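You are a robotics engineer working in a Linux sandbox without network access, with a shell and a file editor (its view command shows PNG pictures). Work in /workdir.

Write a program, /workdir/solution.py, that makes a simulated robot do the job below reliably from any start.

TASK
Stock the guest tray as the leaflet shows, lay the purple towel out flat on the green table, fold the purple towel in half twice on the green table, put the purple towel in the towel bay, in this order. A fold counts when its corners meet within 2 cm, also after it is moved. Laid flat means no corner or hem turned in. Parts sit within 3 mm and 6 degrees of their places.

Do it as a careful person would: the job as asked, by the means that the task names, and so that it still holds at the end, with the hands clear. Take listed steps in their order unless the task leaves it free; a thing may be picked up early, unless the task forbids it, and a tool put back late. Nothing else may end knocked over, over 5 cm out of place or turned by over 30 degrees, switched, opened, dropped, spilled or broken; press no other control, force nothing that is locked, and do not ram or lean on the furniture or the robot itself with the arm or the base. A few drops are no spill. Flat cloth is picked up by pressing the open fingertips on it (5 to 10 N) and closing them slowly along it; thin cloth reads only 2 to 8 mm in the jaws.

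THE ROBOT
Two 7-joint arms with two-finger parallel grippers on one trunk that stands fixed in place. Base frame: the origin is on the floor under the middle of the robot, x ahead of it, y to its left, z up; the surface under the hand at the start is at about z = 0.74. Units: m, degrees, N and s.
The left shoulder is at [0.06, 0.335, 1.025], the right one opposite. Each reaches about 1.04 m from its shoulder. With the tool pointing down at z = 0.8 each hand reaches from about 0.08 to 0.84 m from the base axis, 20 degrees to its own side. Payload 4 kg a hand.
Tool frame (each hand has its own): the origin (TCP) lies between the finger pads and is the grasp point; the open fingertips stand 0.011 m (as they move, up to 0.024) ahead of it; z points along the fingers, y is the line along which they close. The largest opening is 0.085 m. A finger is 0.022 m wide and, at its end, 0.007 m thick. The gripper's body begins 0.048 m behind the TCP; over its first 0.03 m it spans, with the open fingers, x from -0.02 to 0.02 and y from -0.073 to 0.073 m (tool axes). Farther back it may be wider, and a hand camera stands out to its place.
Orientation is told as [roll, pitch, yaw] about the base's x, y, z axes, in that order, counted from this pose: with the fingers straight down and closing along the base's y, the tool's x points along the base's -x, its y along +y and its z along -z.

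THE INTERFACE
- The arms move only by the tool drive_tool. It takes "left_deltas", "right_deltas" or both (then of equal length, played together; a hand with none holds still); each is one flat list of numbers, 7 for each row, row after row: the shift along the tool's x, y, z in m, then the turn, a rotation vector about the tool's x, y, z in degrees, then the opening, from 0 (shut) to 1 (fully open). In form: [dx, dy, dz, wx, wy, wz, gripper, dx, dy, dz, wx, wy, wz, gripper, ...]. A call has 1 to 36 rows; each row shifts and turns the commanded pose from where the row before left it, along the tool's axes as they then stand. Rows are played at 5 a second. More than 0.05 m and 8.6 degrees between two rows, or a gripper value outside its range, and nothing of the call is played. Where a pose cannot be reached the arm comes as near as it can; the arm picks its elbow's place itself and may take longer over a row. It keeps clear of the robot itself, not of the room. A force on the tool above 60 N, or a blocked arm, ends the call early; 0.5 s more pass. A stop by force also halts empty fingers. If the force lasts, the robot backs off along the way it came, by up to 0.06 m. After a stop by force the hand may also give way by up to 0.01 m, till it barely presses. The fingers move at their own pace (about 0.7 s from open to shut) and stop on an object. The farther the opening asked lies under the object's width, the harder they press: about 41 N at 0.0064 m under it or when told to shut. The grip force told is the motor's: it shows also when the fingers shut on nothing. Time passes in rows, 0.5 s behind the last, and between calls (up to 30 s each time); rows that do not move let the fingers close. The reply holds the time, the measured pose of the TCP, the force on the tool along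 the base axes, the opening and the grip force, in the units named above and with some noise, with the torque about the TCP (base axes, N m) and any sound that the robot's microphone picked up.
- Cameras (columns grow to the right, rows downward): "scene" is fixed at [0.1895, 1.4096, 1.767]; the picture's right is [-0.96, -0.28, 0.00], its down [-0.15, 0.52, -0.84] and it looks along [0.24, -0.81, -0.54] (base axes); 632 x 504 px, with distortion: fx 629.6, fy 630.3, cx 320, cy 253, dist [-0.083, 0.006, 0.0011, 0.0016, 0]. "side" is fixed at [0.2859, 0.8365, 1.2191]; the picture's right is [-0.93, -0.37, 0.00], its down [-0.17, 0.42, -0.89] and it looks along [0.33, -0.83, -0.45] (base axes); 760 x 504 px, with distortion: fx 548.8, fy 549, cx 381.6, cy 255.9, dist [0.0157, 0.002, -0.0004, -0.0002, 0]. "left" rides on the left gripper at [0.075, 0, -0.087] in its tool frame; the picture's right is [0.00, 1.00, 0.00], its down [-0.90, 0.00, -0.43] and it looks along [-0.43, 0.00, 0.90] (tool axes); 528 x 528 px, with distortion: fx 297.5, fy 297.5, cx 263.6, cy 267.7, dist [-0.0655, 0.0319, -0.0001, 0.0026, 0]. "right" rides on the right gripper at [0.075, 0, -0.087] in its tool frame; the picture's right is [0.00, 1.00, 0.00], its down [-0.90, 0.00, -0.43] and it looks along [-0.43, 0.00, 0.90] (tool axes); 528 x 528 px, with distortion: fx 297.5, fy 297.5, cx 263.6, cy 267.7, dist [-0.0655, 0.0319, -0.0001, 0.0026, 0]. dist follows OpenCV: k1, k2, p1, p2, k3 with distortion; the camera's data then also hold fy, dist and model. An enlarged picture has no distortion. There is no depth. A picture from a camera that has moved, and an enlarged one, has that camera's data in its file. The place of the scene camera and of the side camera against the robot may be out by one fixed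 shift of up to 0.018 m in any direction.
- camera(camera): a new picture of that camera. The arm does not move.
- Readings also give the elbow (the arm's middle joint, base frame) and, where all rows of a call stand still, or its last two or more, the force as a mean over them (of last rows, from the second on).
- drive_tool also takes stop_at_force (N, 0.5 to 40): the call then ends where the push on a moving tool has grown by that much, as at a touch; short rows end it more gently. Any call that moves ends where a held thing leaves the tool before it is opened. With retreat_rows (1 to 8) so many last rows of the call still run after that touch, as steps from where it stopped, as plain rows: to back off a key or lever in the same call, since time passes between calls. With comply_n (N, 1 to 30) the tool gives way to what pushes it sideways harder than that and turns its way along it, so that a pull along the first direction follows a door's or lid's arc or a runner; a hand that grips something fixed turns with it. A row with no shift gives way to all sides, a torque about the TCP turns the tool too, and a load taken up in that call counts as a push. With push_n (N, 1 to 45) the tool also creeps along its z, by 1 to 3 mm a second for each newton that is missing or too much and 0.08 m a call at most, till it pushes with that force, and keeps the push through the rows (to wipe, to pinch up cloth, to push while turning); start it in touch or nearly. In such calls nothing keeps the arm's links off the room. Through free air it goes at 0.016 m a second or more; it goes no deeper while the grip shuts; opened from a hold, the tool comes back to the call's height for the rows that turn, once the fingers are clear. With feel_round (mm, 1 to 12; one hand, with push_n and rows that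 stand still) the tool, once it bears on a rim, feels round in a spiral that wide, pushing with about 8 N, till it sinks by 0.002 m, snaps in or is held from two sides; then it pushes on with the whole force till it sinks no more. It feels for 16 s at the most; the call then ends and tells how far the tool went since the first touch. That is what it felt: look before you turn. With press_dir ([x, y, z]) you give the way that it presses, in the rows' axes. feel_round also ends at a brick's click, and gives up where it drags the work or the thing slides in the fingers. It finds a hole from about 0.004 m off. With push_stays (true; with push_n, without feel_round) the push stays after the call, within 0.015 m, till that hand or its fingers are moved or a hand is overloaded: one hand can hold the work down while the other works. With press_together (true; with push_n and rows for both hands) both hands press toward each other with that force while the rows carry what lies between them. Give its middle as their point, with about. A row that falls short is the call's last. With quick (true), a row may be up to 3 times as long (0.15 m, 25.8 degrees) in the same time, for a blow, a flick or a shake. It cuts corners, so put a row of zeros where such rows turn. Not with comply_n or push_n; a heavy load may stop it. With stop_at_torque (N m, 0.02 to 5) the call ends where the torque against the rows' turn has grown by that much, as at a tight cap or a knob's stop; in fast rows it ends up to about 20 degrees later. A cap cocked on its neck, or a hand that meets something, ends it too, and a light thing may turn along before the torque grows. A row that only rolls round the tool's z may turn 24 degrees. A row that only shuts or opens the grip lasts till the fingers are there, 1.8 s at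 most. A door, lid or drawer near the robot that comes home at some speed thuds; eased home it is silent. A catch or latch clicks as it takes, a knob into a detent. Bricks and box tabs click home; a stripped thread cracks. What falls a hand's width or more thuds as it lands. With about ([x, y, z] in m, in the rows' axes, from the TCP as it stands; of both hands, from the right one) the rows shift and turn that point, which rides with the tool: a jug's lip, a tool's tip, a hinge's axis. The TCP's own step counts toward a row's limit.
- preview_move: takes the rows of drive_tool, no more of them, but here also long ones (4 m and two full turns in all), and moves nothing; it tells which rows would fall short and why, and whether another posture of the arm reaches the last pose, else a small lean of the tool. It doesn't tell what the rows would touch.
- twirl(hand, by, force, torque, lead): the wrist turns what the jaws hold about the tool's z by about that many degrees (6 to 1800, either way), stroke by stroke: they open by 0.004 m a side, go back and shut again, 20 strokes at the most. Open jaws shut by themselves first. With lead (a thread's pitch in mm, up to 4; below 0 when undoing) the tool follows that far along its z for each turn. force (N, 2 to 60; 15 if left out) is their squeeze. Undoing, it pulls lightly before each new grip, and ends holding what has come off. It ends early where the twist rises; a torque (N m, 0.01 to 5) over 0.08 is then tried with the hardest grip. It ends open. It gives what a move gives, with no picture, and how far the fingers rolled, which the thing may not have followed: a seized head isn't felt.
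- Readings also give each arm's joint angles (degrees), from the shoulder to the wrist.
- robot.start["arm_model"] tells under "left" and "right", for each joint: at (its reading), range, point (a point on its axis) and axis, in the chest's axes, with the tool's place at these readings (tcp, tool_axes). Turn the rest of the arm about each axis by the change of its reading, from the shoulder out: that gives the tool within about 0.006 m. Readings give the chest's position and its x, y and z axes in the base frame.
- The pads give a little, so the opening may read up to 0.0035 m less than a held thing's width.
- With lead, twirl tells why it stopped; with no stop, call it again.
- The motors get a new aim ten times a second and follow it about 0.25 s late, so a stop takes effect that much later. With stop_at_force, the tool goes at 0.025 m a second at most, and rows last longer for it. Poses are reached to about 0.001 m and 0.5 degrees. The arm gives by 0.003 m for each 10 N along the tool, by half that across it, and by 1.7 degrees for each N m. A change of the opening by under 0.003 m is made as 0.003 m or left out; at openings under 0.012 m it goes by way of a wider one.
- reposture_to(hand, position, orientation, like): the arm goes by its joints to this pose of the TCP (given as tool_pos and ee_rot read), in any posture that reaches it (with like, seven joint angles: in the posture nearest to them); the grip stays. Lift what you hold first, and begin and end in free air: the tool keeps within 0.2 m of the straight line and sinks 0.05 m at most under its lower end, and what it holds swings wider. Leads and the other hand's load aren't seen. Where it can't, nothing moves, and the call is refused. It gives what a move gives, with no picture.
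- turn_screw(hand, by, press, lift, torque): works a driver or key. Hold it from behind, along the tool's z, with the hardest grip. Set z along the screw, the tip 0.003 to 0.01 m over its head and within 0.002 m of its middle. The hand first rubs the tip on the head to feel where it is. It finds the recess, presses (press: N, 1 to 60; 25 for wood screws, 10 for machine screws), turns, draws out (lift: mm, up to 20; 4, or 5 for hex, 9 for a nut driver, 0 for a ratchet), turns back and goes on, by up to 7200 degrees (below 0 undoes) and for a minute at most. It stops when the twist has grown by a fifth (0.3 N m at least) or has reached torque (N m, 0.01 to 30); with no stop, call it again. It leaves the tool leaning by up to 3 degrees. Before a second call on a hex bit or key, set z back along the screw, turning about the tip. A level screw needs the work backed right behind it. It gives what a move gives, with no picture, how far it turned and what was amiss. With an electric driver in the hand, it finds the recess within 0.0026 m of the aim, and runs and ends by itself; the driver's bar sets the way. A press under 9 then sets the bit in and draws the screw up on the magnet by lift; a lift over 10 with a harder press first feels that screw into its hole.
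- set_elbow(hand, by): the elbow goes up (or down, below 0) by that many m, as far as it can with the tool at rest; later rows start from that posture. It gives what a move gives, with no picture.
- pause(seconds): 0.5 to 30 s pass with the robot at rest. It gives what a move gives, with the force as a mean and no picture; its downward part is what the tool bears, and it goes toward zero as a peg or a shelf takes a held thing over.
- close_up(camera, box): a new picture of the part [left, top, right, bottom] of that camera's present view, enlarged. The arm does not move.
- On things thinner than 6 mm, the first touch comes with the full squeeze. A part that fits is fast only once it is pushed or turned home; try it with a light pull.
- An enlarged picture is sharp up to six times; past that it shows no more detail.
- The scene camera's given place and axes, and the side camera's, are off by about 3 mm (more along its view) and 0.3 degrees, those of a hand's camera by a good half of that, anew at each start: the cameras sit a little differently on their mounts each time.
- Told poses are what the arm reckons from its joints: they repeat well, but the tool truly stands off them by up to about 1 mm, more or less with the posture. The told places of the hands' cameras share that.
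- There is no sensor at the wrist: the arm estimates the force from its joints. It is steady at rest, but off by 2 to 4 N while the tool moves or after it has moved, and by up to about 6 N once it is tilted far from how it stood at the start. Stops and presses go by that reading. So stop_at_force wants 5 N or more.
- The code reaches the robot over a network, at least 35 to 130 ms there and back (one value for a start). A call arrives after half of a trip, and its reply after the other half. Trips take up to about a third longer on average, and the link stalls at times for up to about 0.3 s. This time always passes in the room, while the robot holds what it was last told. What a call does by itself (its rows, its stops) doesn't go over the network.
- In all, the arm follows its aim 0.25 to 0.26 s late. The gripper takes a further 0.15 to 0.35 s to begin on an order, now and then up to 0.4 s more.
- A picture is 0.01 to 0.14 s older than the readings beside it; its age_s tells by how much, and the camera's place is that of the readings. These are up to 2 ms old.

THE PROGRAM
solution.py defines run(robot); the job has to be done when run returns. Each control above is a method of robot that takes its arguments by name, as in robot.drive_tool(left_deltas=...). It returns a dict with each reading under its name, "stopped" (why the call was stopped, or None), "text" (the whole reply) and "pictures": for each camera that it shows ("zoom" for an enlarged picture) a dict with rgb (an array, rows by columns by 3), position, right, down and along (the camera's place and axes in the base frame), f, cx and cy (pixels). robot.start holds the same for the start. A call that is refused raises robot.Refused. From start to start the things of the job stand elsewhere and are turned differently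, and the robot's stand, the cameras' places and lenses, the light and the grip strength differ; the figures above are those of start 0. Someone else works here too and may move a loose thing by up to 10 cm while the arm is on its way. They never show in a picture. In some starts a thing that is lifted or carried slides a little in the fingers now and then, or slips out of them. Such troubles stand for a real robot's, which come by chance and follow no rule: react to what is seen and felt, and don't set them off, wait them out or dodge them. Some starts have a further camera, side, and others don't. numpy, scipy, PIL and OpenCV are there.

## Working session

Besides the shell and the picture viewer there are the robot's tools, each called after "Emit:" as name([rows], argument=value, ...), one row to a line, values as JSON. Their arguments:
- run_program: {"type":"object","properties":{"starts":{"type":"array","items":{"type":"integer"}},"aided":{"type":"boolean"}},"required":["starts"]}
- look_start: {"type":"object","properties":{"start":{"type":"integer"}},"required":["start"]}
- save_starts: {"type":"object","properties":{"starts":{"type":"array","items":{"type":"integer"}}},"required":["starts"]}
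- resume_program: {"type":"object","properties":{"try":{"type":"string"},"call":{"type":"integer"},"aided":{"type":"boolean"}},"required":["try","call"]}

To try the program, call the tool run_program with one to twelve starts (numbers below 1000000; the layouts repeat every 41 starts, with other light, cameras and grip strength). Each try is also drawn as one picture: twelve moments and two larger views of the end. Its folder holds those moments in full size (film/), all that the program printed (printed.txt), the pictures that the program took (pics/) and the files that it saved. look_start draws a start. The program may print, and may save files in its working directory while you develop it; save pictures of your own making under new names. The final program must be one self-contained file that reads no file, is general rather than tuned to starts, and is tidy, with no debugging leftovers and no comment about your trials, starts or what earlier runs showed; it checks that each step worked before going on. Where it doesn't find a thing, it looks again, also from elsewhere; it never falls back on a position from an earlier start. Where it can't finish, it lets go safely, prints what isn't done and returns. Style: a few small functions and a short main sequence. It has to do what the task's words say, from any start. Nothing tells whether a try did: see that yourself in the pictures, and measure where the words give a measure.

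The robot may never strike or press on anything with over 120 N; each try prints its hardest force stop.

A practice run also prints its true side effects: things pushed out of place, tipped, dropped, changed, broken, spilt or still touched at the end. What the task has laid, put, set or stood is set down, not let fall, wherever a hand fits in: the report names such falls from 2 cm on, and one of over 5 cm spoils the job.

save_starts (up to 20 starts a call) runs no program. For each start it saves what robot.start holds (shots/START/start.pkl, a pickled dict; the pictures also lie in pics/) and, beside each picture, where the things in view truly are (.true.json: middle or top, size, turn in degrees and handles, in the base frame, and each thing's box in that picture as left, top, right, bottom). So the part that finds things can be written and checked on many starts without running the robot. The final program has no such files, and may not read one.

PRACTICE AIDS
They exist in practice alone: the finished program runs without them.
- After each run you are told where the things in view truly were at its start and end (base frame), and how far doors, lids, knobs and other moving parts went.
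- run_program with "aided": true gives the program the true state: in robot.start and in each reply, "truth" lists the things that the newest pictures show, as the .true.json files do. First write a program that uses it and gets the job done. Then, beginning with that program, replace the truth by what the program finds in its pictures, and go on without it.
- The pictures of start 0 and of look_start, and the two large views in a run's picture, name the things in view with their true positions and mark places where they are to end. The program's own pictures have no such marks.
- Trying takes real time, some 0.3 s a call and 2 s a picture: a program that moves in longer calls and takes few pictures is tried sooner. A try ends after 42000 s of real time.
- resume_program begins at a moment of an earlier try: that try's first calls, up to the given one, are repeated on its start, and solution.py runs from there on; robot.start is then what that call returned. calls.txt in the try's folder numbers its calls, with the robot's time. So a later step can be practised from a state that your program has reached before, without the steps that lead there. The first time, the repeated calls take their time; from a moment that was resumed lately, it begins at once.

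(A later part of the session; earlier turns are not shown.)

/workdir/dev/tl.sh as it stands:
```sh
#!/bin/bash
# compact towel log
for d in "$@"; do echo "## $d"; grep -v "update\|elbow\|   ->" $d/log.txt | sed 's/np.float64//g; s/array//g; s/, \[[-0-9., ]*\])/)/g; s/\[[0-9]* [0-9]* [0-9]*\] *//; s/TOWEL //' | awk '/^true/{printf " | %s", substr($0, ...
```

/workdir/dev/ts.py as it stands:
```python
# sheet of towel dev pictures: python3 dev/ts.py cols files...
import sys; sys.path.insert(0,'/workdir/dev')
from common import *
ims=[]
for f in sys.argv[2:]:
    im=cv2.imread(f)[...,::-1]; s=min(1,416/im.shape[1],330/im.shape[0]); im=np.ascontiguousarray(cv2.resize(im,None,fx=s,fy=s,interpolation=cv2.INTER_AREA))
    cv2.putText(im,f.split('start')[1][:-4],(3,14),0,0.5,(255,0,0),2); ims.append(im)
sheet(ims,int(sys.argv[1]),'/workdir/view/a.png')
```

```bash
cd /workdir && dev/tl.sh runs/018_start4 runs/018_start5 runs/018_start10; ls runs/018_start4
```

```text
## runs/018_start4

{'skew': 0.0,'beyond': 0.011,'angle': 0,'bite': 0.042,'bite2': 0.05}
look [[744,40],[510,118],[476,-167],[662,-251]] [246 287 204 302] 0.06 | [[746,42,743],[507,121,744],[474,-170,743],[664,-246,758]] 0.63 0.783
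flat spot 0.0349 [504. -48. 740.] yaw 0.0 tilt 0.0
pinched [('left',0.0064,[-4.3,0.9,7.6],([0.5535,0.0835,0.7673]),(0.0472)),('right',0.0039,[-4.3,1.4,6.7],([ 0.5256,-0.1432, 0.7675]),(0.0465))] | [[746,42,743],[534,103,743],[500,-165,743],[664,-245,758]] 0.59 0.783
hanging  | [[678,118,791],[647,95,1020],[641,-205,1025],[635,-193,769]] 0.13 1.057
laid  | [[584,118,743],[383,96,743],[393,-204,751],[573,-199,744]] 0.65 0.771
let go  | [[585,114,743],[346,98,743],[350,-206,745],[565,-203,744]] 0.73 0.773
look [[583,111],[350,94],[349,-204],[563,-200]] [233 298 214 311] 0.0697 | [[585,114,743],[346,98,743],[350,-206,745],[565,-203,744]] 0.73 0.773
pinched [('left',0.006,[1.9,0.2,5.3],([0.5469,0.0961,0.7671]),(0.0345)),('right',0.0064,[2.7,-0.1,6.1],([ 0.5297,-0.1805, 0.7671]),(0.0345))] | [[551,116,743],[346,98,743],[352,-207,743],[530,-201,746]] 0.65 0.772
targets [[0.391,0.086,0.74],[0.389,-0.197,0.74]]
turned  | [[391,107,753],[356,94,747],[344,-205,747],[387,-216,756]] 0.35 0.779
let go  | [[343,100,757],[355,95,743],[309,-201,742],[327,-214,765]] 0.37 0.779
look [[463,88],[345,97],[309,-200],[418,-221]] [118 299 111 312] 0.0351 | [[343,100,757],[355,95,743],[309,-201,742],[327,-214,765]] 0.37 0.779
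pinched [('left',0.0076,[-1.7,3.4,8.0],([0.3985,0.0505,0.7697]),(0.0464))] | [[342,74,764],[362,74,743],[309,-201,742],[327,-213,765]] 0.34 0.772
turned  | [[313,-131,784],[336,-125,769],[307,-199,741],[326,-208,762]] 0.19 0.832
let go  | [[303,-214,755],[312,-191,772],[306,-210,741],[326,-221,757]] 0.19 0.804
look [[452,-96],[355,-59],[302,-213],[418,-230]] [104 163 116 137] 0.0175 | [[303,-214,754],[311,-191,772],[306,-210,741],[326,-221,757]] 0.19 0.804
stow options [(0.0142),(0.019),(0.0192),(0.0166),(0.0172),(0.018),(0.011),(0.0154)]
pinched [('right',0.0173,[1.4,5.1,5.2],([ 0.3858,-0.1221, 0.784 ]),(0.0534))] | [[299,-226,754],[308,-204,772],[303,-222,738],[321,-234,757]] 0.17 0.803
lifted  | [[343,-166,758],[337,-163,788],[349,-141,743],[357,-173,752]] 0.1 0.921
over  | [[560,-556,748],[556,-579,772],[549,-510,750],[566,-550,748]] 0.12 0.902
in  | [[554,-562,756],[539,-545,774],[549,-512,751],[566,-560,752]] 0.15 0.812
let go  | [[556,-571,755],[539,-554,773],[550,-520,752],[567,-568,749]] 0.18 0.812
stowed [[576,-394],[480,-429],[550,-568],[637,-498]] [102 156 111 120] 0.017 | [[556,-571,755],[539,-554,773],[550,-520,752],[567,-568,749]] 0.18 0.812
bay [ 555.  -470.1  744.3] yaw -69.2 tilt 0.1 outward [-0.36  0.93  0.  ]
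end
## runs/018_start5

{'skew': 0.0,'beyond': 0.011,'angle': 0,'bite': 0.032,'bite2': 0.04}
look [[709,34],[469,90],[463,-195],[655,-260]] [246 285 202 298] 0.0595 | [[712,39,743],[466,93,744],[463,-199,743],[659,-255,758]] 0.63 0.783
flat spot 0.0349 [504. -56. 740.] yaw 0.0 tilt 0.0
pinched [('left',0.0072,[-2.5,-0.4,7.9],([0.5156,0.0599,0.7679]),(0.0471)),('right',0.0044,[-1.3,-0.4,5.3],([ 0.5118,-0.1678, 0.7669]),(0.0481))] | [[712,39,743],[494,79,743],[497,-190,744],[659,-256,758]] 0.59 0.78
hanging  | [[660,125,790],[648,88,1019],[641,-203,1036],[634,-183,753]] 0.13 1.061
laid  | [[556,132,743],[407,81,748],[389,-206,752],[632,-174,744]] 0.69 0.773
let go  | [[532,141,743],[376,81,755],[383,-219,743],[630,-159,744]] 0.72 0.781
look [[529,138],[347,89],[385,-216],[626,-156]] [188 306 248 309] 0.0696 | [[532,141,743],[376,81,755],[383,-219,743],[630,-159,744]] 0.72 0.781
pinched [('left',0.004,[1.5,1.5,7.4],([0.5094,0.1137,0.7679]),(0.0257)),('right',0.0044,[3.7,1.5,6.3],([ 0.5954,-0.149 , 0.7675]),(0.0269))] | [[506,131,742],[379,82,755],[383,-220,743],[604,-167,743]] 0.68 0.781
targets [[0.38,0.08,0.74],[0.416,-0.2,0.74]]
turned  | [[376,96,754],[379,81,746],[383,-220,743],[422,-218,753]] 0.34 0.777
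let go  | [[260,65,747],[321,72,756],[376,-218,743],[375,-221,756]] 0.39 0.771
look [[360,97],[267,61],[374,-215],[500,-185]] [ 99 295 129 314] 0.036 | [[265,68,740],[321,72,756],[376,-218,743],[375,-221,756]] 0.38 0.771
pinched [('right',0.008,[-2.1,2.0,9.1],([0.3256,0.0506,0.7787]),(0.0349))] | [[262,26,771],[328,51,765],[379,-216,743],[378,-219,756]] 0.36 0.786
turned  | [[373,-210,789],[419,-157,778],[384,-217,743],[382,-221,752]] 0.2 0.806
let go  | [[399,-241,745],[441,-194,783],[393,-227,743],[391,-231,748]] 0.21 0.801
look [[444,-53],[345,-86],[399,-239],[507,-185]] [104 162 120 146] 0.0187 | [[399,-241,745],[441,-194,783],[393,-227,743],[391,-231,748]] 0.21 0.801
stow options [(0.0165),(0.0149),(-inf),(0.0123),(0.0147),(0.0052),(-inf),(0.0133)]
pinched [('right',0.0176,[0.6,0.1,8.2],([ 0.4112,-0.1157, 0.7861]),(0.0546))] | [[401,-257,746],[441,-202,791],[396,-242,743],[394,-246,748]] 0.18 0.81
lifted  | [[376,-175,755],[392,-191,782],[361,-133,752],[363,-162,758]] 0.1 0.915
over  | [[576,-543,748],[563,-560,759],[634,-522,748],[588,-532,749]] 0.11 0.897
in  | [[562,-541,750],[575,-551,766],[592,-505,748],[571,-528,751]] 0.17 0.81
let go  | [[553,-544,751],[565,-553,765],[580,-508,748],[560,-531,751]] 0.2 0.801
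stowed [[716,-510],[564,-534],[605,-647],[726,-615]] [153 119 125 105] 0.0184 | [[553,-544,751],[565,-553,765],[580,-508,748],[560,-531,751]] 0.2 0.801
bay [ 657.3 -580.8  743.2] yaw 14.5 tilt 0.3 outward [ 0.97  0.25 -0.  ]
end
## runs/018_start10

{'skew': 0.0,'beyond': 0.011,'angle': 45,'bite': 0.05,'bite2': 0.05}
look [[777,-3],[539,56],[528,-231],[722,-297]] [245 286 204 299] 0.0599 | [[778,1,743],[534,58,744],[526,-233,743],[722,-293,758]] 0.63 0.783
flat spot 0.026 [ 568. -136.  740.] yaw 10.0 tilt 0.0
pinched [('left',0.0072,[-3.8,0.8,8.4],([0.5854,0.0247,0.7687]),(0.0478)),('right',0.0087,[-2.6,0.5,8.0],([ 0.5772,-0.204 , 0.7669]),(0.0481))] | [[778,1,743],[568,42,743],[560,-224,749],[721,-293,758]] 0.58 0.78
hanging  | [[685,60,786],[681,28,1024],[728,-256,1036],[710,-249,755]] 0.14 1.057
TRUTH moved thumb nut [0.443,-0.39,0.358] -90.0 0
laid  | [[613,46,743],[437,-18,748],[480,-300,754],[684,-260,744]] 0.66 0.772
let go  | [[612,46,743],[406,-17,743],[471,-315,743],[681,-261,744]] 0.71 0.776
look [[610,43],[403,-17],[472,-316],[679,-259]] [215 306 214 309] 0.068 | [[612,46,743],[406,-17,743],[471,-315,743],[681,-261,744]] 0.71 0.776
pinched [('left',0.0032,[0.7,4.0,7.7],([0.5877,0.0042,0.7675]),(0.0444)),('right',0.004,[1.7,-1.5,7.5],([ 0.6427,-0.2342, 0.7664]),(0.0436))] | [[588,5,742],[406,-17,743],[471,-315,743],[644,-234,743]] 0.67 0.775
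targets [[0.444,-0.037,0.74],[0.5,-0.281,0.74]]
turned  | [[443,-37,752],[387,-26,743],[462,-318,743],[500,-282,755]] 0.33 0.776
let go  | [[345,-27,755],[367,-10,743],[409,-318,743],[384,-320,754]] 0.39 0.772
look [[470,-1],[344,-28],[384,-317],[501,-304]] [128 292 117 304] 0.0374 | [[345,-27,755],[367,-10,743],[409,-318,743],[384,-321,752]] 0.39 0.772
pinched [('right',0.0076,[-1.1,1.7,6.8],([ 0.4113,-0.056 , 0.7691]),(0.0453))] | [[350,-44,755],[375,-43,743],[409,-318,743],[384,-321,752]] 0.36 0.775
turned  | [[373,-252,775],[398,-241,766],[415,-318,743],[390,-322,754]] 0.2 0.813
let go  | [[403,-350,745],[414,-327,763],[416,-324,743],[394,-330,746]] 0.22 0.812
look [[489,-168],[371,-193],[404,-346],[530,-274]] [121 156 145 113] 0.0197 | [[403,-349,745],[414,-327,763],[416,-324,743],[394,-330,745]] 0.22 0.812
stow options [(-inf),(-inf),(-inf),(-inf),(-inf),(-inf),(-inf),(-inf)]
pinched [('right',0.0163,[-1.1,3.2,5.8],([ 0.4415,-0.2289, 0.782 ]),(0.055))] | [[398,-363,743],[410,-338,764],[412,-339,743],[389,-345,745]] 0.18 0.817
lifted  | [[378,-297,779],[404,-302,809],[399,-248,776],[377,-274,780]] 0.12 0.915
over  | [[621,-615,755],[625,-638,787],[669,-618,753],[655,-606,760]] 0.12 0.897
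stopped: the right hand fell short ['right hand out of reach,approached as far as the arm can: row 1 (row 1: joint 4 at its end (1 is at the shoulder); short by 0.007 m and 0.0 degrees)']
end
calls.txt
film
film.png
log.txt
pics
printed.txt
s011.pkl
solution.py
t014_look.jpg
t017_pinched.jpg
t019_hanging.jpg
t021_laid.jpg
t023_letgo.jpg
t030_look.jpg
t033_pinched.jpg
t035_turned.jpg
t037_letgo.jpg
t044_look.jpg
t048_pinched.jpg
t050_turned.jpg
t052_letgo.jpg
t059_look.jpg
t063_pinched.jpg
t065_lifted.jpg
t067_over.jpg
t069_in.jpg
t071_letgo.jpg
t074_stowed.jpg
```

```bash
cd /workdir && cat src/a_geometry.py src/b_motion.py
```

```text
"""Stock the guest tray, then flatten, fold and stow the towel.

The left hand fetches each part to a free spot of the table, and the right hand seats it in the
tray. Everything is located by fitting shape models to the pictures of the hand cameras.
Units are metres, degrees and newtons; poses are 4 x 4 matrices in the base frame.
"""
import copy
import itertools
from contextlib import suppress
from dataclasses import dataclass, replace
from functools import cached_property, lru_cache

import cv2
import numpy as np
from scipy import ndimage
from scipy.spatial.transform import Rotation

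X, Y, Z = np.eye(3)
TABLE = 0.74
JAWS = 0.085
DOWN = np.diag([-1.0, 1.0, -1.0])


class Trouble(Exception):
    """A step did not work out; the scene has to be looked at again."""


# ---------------------------------------------------------------- geometry

def unit(v):
    return v / np.maximum(np.linalg.norm(v, axis=-1, keepdims=True), 1e-12)


def flat(v):
    return np.asarray(v, float) * (1, 1, 0)


def distance(a, b):
    return float(np.linalg.norm(np.asarray(a) - b))


def heading(v):
    return np.degrees(np.arctan2(v[1], v[0]))


def nearest_turn(angle, to):
    """The same direction as this angle, within half a turn of another."""
    return to + (angle - to + 180) % 360 - 180


def angle_between(a, b):
    return np.degrees(np.arccos(np.clip(unit(a) @ unit(b), -1, 1)))


def turn(axis, degrees=1.0):
    return Rotation.from_rotvec(np.asarray(axis, float) * degrees, degrees=True).as_matrix()


def rotvec(rotation):
    return Rotation.from_matrix(rotation).as_rotvec(degrees=True)


def pose(position=(0, 0, 0), rotation=np.eye(3)):
    result = np.eye(4)
    result[:3, :3], result[:3, 3] = rotation, position
    return result


def place(frame, points):
    return np.asarray(points) @ frame[:3, :3].T + frame[:3, 3]


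def moved(frame, shift):
    return pose(shift) @ frame


def inverse(frame):
    return np.linalg.inv(frame)


def swing(start, end):
    """The shortest rotation, as a vector in degrees, that takes one direction to another."""
    return unit(np.cross(start, end)) * angle_between(start, end)


def tool_pose(position, yaw, lean=(0, 0, 0)):
    return pose(position, turn(lean) @ turn(Z, yaw) @ DOWN)


def yaw_and_lean(tool):
    lean = swing(-Z, tool[:3, 2])
    return heading(turn(lean).T @ tool[:3, :3] @ -X), lean


# ---------------------------------------------------------------- moving the arms

UPPER_ARM, FOREARM, WRIST_TO_TOOL = 0.421, 0.314, 0.3095


def tip_ahead(width):
    """How far the fingertips stand ahead of the tool point at this opening."""
    return 0.024 - 0.013 * (width / JAWS) ** 2


class Hand:
    """One arm: the pose that it was last sent to, and the rows that wait to be played."""

    def __init__(self, arms, name, side):
        self.arms, self.name, self.side = arms, name, side
        self.shoulder = np.array([0.06, 0.335 * side, 1.025])
        self.opening = min(self.reading('width'), JAWS)
        self.load = self.held = None  # the part in the jaws, and its pose in the tool's frame
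        self.resume()

    def reading(self, what):
        return self.arms.latest[f'{self.name}_{what}']

    def measured(self):
        rotation = Rotation.from_euler('xyz', self.reading('ee_rot'), degrees=True).as_matrix()
        return pose(self.reading('tool_pos'), rotation @ DOWN)

    def resume(self):
        """Carry on from where the arm really is."""
        self.rows, self.aim = [], self.measured()
        self.yaw = self.unwound(self.aim, self.reading('joint angles')[6])

    def wrist_and_elbow(self, tool):
        """Where they are from the shoulder at this pose, with the elbow up."""
        arm = tool[:3, 3] - WRIST_TO_TOOL * tool[:3, 2] - self.shoulder
        along = min((arm @ arm + UPPER_ARM ** 2 - FOREARM ** 2) / (2 * np.linalg.norm(arm)), UPPER_ARM)
        return arm, unit(arm) * along + unit(Z - unit(arm) * unit(arm)[2]) * np.sqrt(UPPER_ARM ** 2 - along ** 2)

    def posture(self, tool):
        """Bearing, span, wrist bend, forearm roll and wrist winding at this pose, with the elbow up."""
        arm, elbow = self.wrist_and_elbow(tool)
        hinge = np.cross(tool[:3, 2], arm - elbow) @ tool[:3, :3]
        winding = nearest_turn(self.side * (90 - heading(hinge)), 15)
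        roll = angle_between(tool[:3, :3] @ hinge, np.cross(arm, Z))
        return heading(arm), np.linalg.norm(arm), angle_between(arm - elbow, tool[:3, 2]), roll, winding

    def unwound(self, tool, winding=15):
        """The yaw of a pose, counted so that the wrist is wound about this much there."""
        bearing, *_, exact = self.posture(tool)
        return nearest_turn(yaw_and_lean(tool)[0], bearing + 180 - self.side * nearest_turn(exact, winding))

    def reaches(self, tool):
        _, span, bend, roll, winding = self.posture(tool)
        return 0.275 < span < 0.72 and 18 < bend < 110 and roll < 85 and -158 < winding < 188

    def path(self, start, yaw, goal, stride, rows=1):
        """Evenly spaced poses from start (at this unwound yaw) to goal, and the yaw at the end."""
        end = self.unwound(goal)
        if abs(nearest_turn(end, yaw) - yaw) < 5:
            end = nearest_turn(end, yaw)
        lean, last_lean = yaw_and_lean(start)[1], yaw_and_lean(goal)[1]
        turning = np.hypot(end - yaw, distance(lean, last_lean)) * 1.06
        count = int(max(rows, np.ceil(distance(start[:3, 3], goal[:3, 3]) / stride), np.ceil(turning / 8)))
        return [tool_pose(start[:3, 3] + (goal[:3, 3] - start[:3, 3]) * t, yaw + (end - yaw) * t,
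                          lean + (last_lean - lean) * t) for t in np.arange(1, count + 1) / count], end

    def step(self, goal, opening=None):
        """Queue one row."""
        change = inverse(self.aim) @ goal
        self.opening = self.opening if opening is None else float(np.clip(opening, 0, JAWS))
        self.rows.append([*change[:3, 3], *rotvec(change[:3, :3]), self.opening / JAWS])
        self.aim = goal

    def go(self, goal, opening=None, stride=0.045, rows=1):
        """Queue a straight move."""
        poses, self.yaw = self.path(self.aim, self.yaw, goal, stride, rows)
        for each in poses:
            self.step(each, opening)
        return self

    def shift(self, by, opening=None, stride=0.045):
        return self.go(moved(self.aim, by), opening, stride)

    def grip(self, opening):
        self.step(self.aim, opening)
        self.play()

    def reposture(self, tool):
        """Go to a pose by the joints, ending with the elbow up."""
        bearing, _, bend, _, winding = self.posture(tool)
        angles = Rotation.from_matrix(tool[:3, :3] @ DOWN).as_euler('xyz', degrees=True)
        self.arms.call('reposture_to', hand=self.name, position=tool[:3, 3].tolist(), orientation=angles.tolist(),
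                       like=[-float(bearing), 20, 0, 80, 0, float(bend), float(winding)])
        self.resume()

    def play(self, **options):
        return self.arms.play(**options)

    def arrive(self):
        """Run the queued rows, and raise the elbow again if it has sunk on the way."""
        self.play()
        sunk = self.shoulder[2] + self.wrist_and_elbow(self.aim)[1][2] - self.reading('elbow')[2]
        if sunk > 0.035:
            note('elbow', self.name, round(sunk, 3), self.reading('joint angles'))  #dev
            with suppress(Trouble):
                self.arms.call('set_elbow', hand=self.name, by=float(sunk))
            self.resume()
            note('   ->', self.reading('joint angles'))  #dev


class Arms:
    """Plays the queued rows of both hands together and keeps the newest readings."""

    def __init__(self, robot):
        self.robot, self.latest = robot, robot.start
        self.left, self.right = self.hands = Hand(self, 'left', 1), Hand(self, 'right', -1)

    def call(self, control, **arguments):
        try:
            reply = getattr(self.robot, control)(**arguments)
        except self.robot.Refused as refusal:
            for hand in self.hands:
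                hand.resume()
            raise Trouble(f'{control} was refused: {refusal}') from refusal
        self.latest = reply if 'left_tool_pos' in reply else self.latest
        return reply

    def play(self, **options):
        """Run the queued rows. With options the tool may feel its way; tells why it stopped."""
        movers = [hand for hand in self.hands if hand.rows]
        stopped = None
        while not stopped and any(hand.rows for hand in movers):
            count = min(36, max(len(hand.rows) for hand in movers))
            deltas = {}
            for hand in movers:
                rows = (hand.rows + [[0] * 6 + [hand.opening / JAWS]] * count)[:count]
                deltas[f'{hand.name}_deltas'] = [float(value) for row in rows for value in row]
                hand.rows = hand.rows[count:]
            stopped = self.call('drive_tool', **deltas, **options)['stopped']
        for hand in movers:
            error = inverse(hand.aim) @ hand.measured()
            if not options and (np.linalg.norm(error[:3, 3]) > 0.012 or np.linalg.norm(rotvec(error[:3, :3])) > 5):
                stopped = stopped or f'the {hand.name} hand fell short'
            hand.resume()
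        if stopped and 'force on the tool changed' not in stopped and 'feel_round' not in options: note('stopped:', stopped, [l for l in self.latest['text'].split('\n') if 'reach' in l])  #dev
        if stopped and not options:
            raise Trouble(stopped)
        return stopped
```

```bash
cd /workdir && python3 dev/ts.py 4 runs/018_start4/t0{14,17,19,21,23,30,33,35,37,44,48,50}*.jpg
```

```text
(no output)
```

View /workdir/view/a.png

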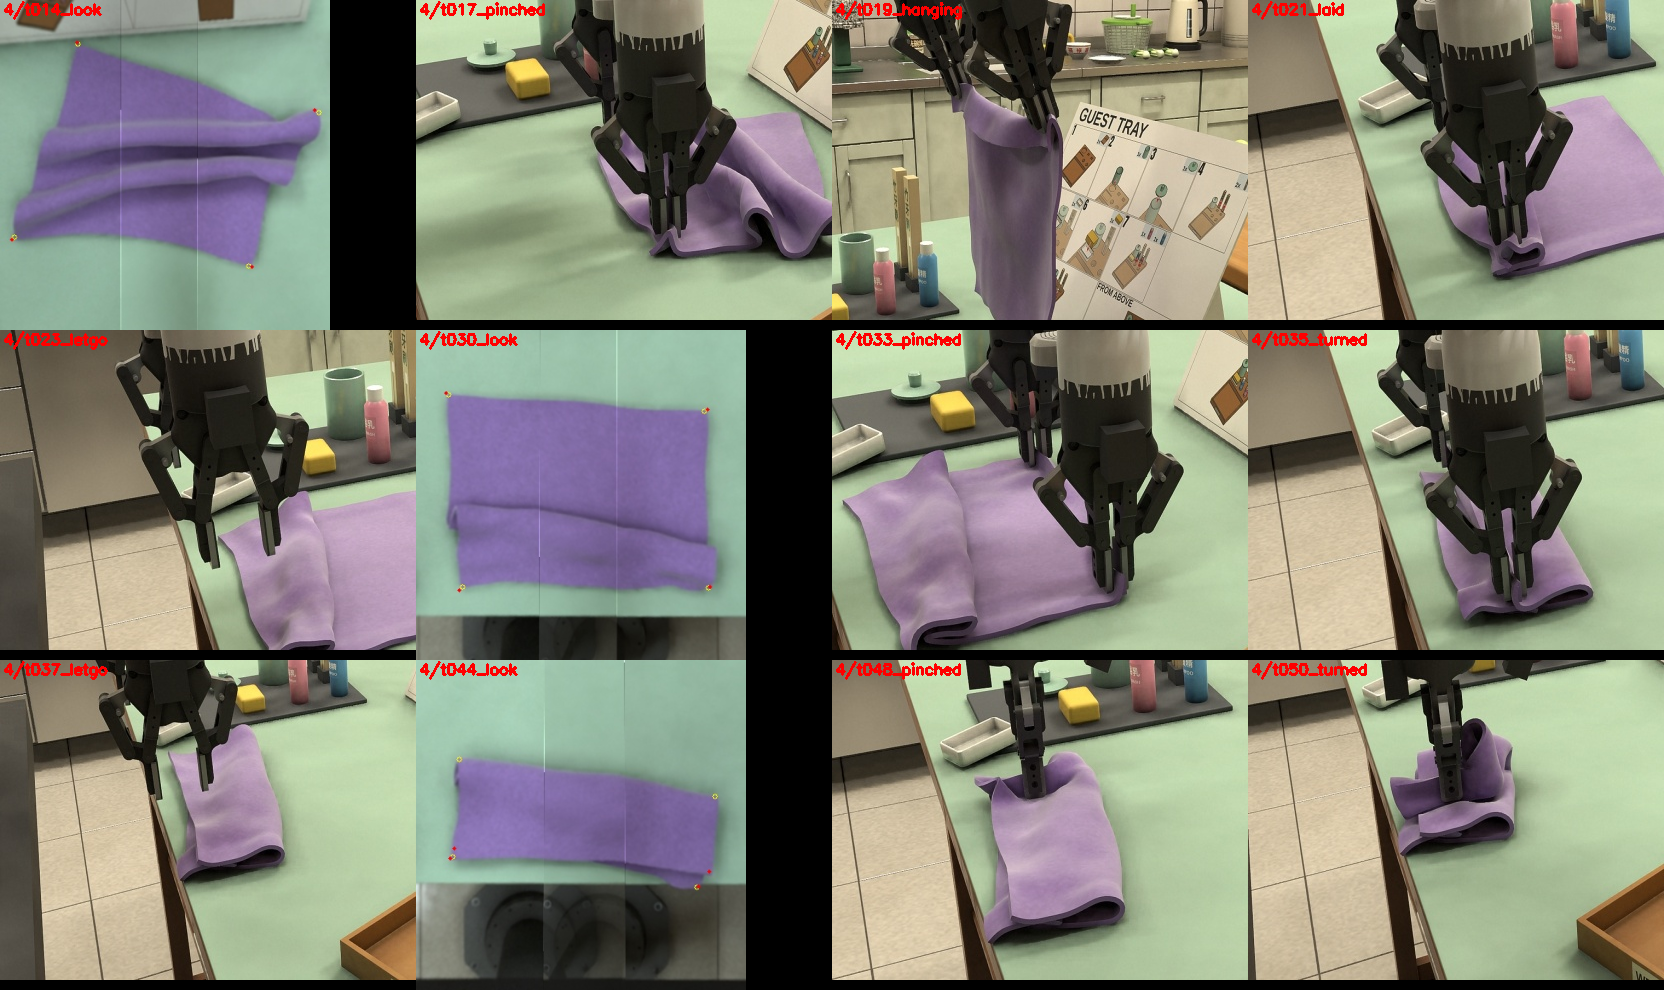

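```bash
cd /workdir && dev/tl.sh runs/018_start20 runs/018_start8 runs/018_start13 | grep -v "^stow\|^lifted\|^over\|^in \|^bay\|^flat\|^targets" | cut -c1-200 | awk '/^##/{n=0} {n++; if(n<13)print}'; python3 dev/ts.py 4 runs/018_start20/t0{17,19,23,30}*.jpg $(ls runs/018_start8/t*.jpg | sed -n '2p;3p;5p;6p') $(ls runs/018_start5/t*.jpg | sed -n '6p;7p;8p;9p')
```

```text
## runs/018_start20

{'skew': 0.0,'beyond': 0.011,'angle': 90,'bite': 0.042,'bite2': 0.05}
look [[694,18],[466,112],[412,-167],[587,-266]] [246 284 201 302] 0.0598 | [[697,21,743],[465,117,744],[411,-170,743],[594,-260,758]] 0.63 0.783
pinched [('left',0.0067,[-4.4,-0.1,8.5],([0.5079,0.0745,0.7689]),(0.0485)),('right',0.0075,[-2.0,-0.6,5.9],([ 0.464 ,-0.1477, 0.7682]),(0.0476))] | [[697,21,743],[490,98,743],[443,-166,748],[594,-260,
hanging  | [[651,109,790],[647,70,1019],[640,-220,1034],[655,-199,750]] 0.13 1.064
laid  | [[589,110,743],[397,61,749],[388,-221,752],[625,-202,744]] 0.72 0.782
let go  | [[568,116,743],[351,73,743],[354,-234,743],[618,-195,744]] 0.87 0.761
look [[564,112],[301,73],[334,-236],[616,-191]] [265 310 285 307] 0.0847 | [[568,116,743],[351,73,743],[354,-234,743],[618,-195,744]] 0.87 0.761
pinched [('left',0.004,[-2.0,2.8,6.7],([0.5603,0.0738,0.7674]),(0.0374)),('right',0.004,[-0.7,-1.1,6.2],([ 0.6007,-0.1547, 0.7681]),(0.0382))] | [[575,77,742],[351,75,743],[355,-236,743],[612,-154,743
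turned  | [[335,43,752],[348,72,743],[361,-234,743],[355,-196,753]] 0.37 0.777
let go  | [[280,57,669],[340,71,743],[335,-234,743],[292,-223,696]] 0.38 0.764
## runs/018_start8

{'skew': 0.0,'beyond': 0.011,'angle': 45,'bite': 0.044,'bite2': 0.04}
look [[735,93],[497,146],[489,-139],[684,-204]] [244 285 205 301] 0.0599 | [[738,95,743],[493,149,744],[490,-143,743],[687,-199,758]] 0.63 0.783
pinched [('left',0.0064,[-0.4,0.1,8.8],([0.5452,0.1155,0.7696]),(0.0492)),('right',0.0068,[-1.8,0.0,7.0],([ 0.5386,-0.1116, 0.7675]),(0.0486))] | [[738,95,743],[531,137,743],[521,-134,746],[686,-199,7
hanging  | [[677,140,789],[652,101,1021],[641,-191,1034],[667,-171,750]] 0.16 1.062
laid  | [[585,143,743],[392,95,753],[389,-192,751],[632,-170,744]] 0.72 0.778
let go  | [[580,143,743],[337,104,743],[362,-202,743],[626,-171,744]] 0.88 0.762
look [[577,142],[304,95],[342,-205],[622,-167]] [276 302 282 312] 0.0852 | [[580,143,743],[337,104,743],[362,-202,743],[626,-171,744]] 0.88 0.762
pinched [('left',0.0052,[1.8,2.2,7.6],([0.5556,0.1106,0.7671]),(0.0377)),('right',0.006,[2.4,-3.0,7.9],([ 0.5933,-0.1444, 0.7669]),(0.0371))] | [[558,110,743],[338,105,743],[361,-203,743],[596,-147,74
turned  | [[338,79,755],[338,105,743],[364,-202,742],[371,-184,751]] 0.36 0.769
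let go  | [[314,97,754],[312,95,743],[313,-200,743],[321,-184,758]] 0.36 0.775
## runs/018_start13

{'skew': 0.0,'beyond': 0.011,'angle': 90,'bite': 0.036,'bite2': 0.05}
look [[696,129],[449,150],[482,-132],[683,-169]] [248 283 204 298] 0.0596 | [[696,133,743],[446,155,744],[480,-135,743],[682,-166,758]] 0.62 0.783
pinched [('left',0.0067,[-2.5,-0.8,7.6],([0.4997,0.1279,0.768 ]),(0.0479)),('right',0.0078,[-2.7,-0.6,7.3],([ 0.525 ,-0.0975, 0.7678]),(0.0468))] | [[696,133,743],[477,141,743],[511,-122,748],[682,-16
hanging  | [[676,142,785],[639,110,1024],[641,-182,1035],[630,-163,753]] 0.11 1.059
laid  | [[560,155,743],[389,107,755],[389,-181,751],[639,-148,744]] 0.71 0.774
let go  | [[546,162,743],[345,108,755],[381,-188,743],[638,-137,744]] 0.75 0.784
look [[546,158],[346,120],[382,-183],[636,-135]] [202 305 258 306] 0.0723 | [[546,162,743],[345,108,755],[381,-188,743],[638,-137,744]] 0.75 0.784
pinched [('left',0.0041,[-1.1,3.2,7.1],([0.5456,0.1248,0.7673]),(0.0313)),('right',0.0044,[0.7,-2.9,7.0],([ 0.6184,-0.1097, 0.7672]),(0.0291))] | [[556,130,741],[349,109,754],[381,-188,743],[631,-107,
turned  | [[376,98,754],[348,108,746],[384,-190,743],[404,-152,751]] 0.31 0.774
let go  | [[283,93,695],[306,87,747],[359,-188,743],[306,-192,748]] 0.43 0.776
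```

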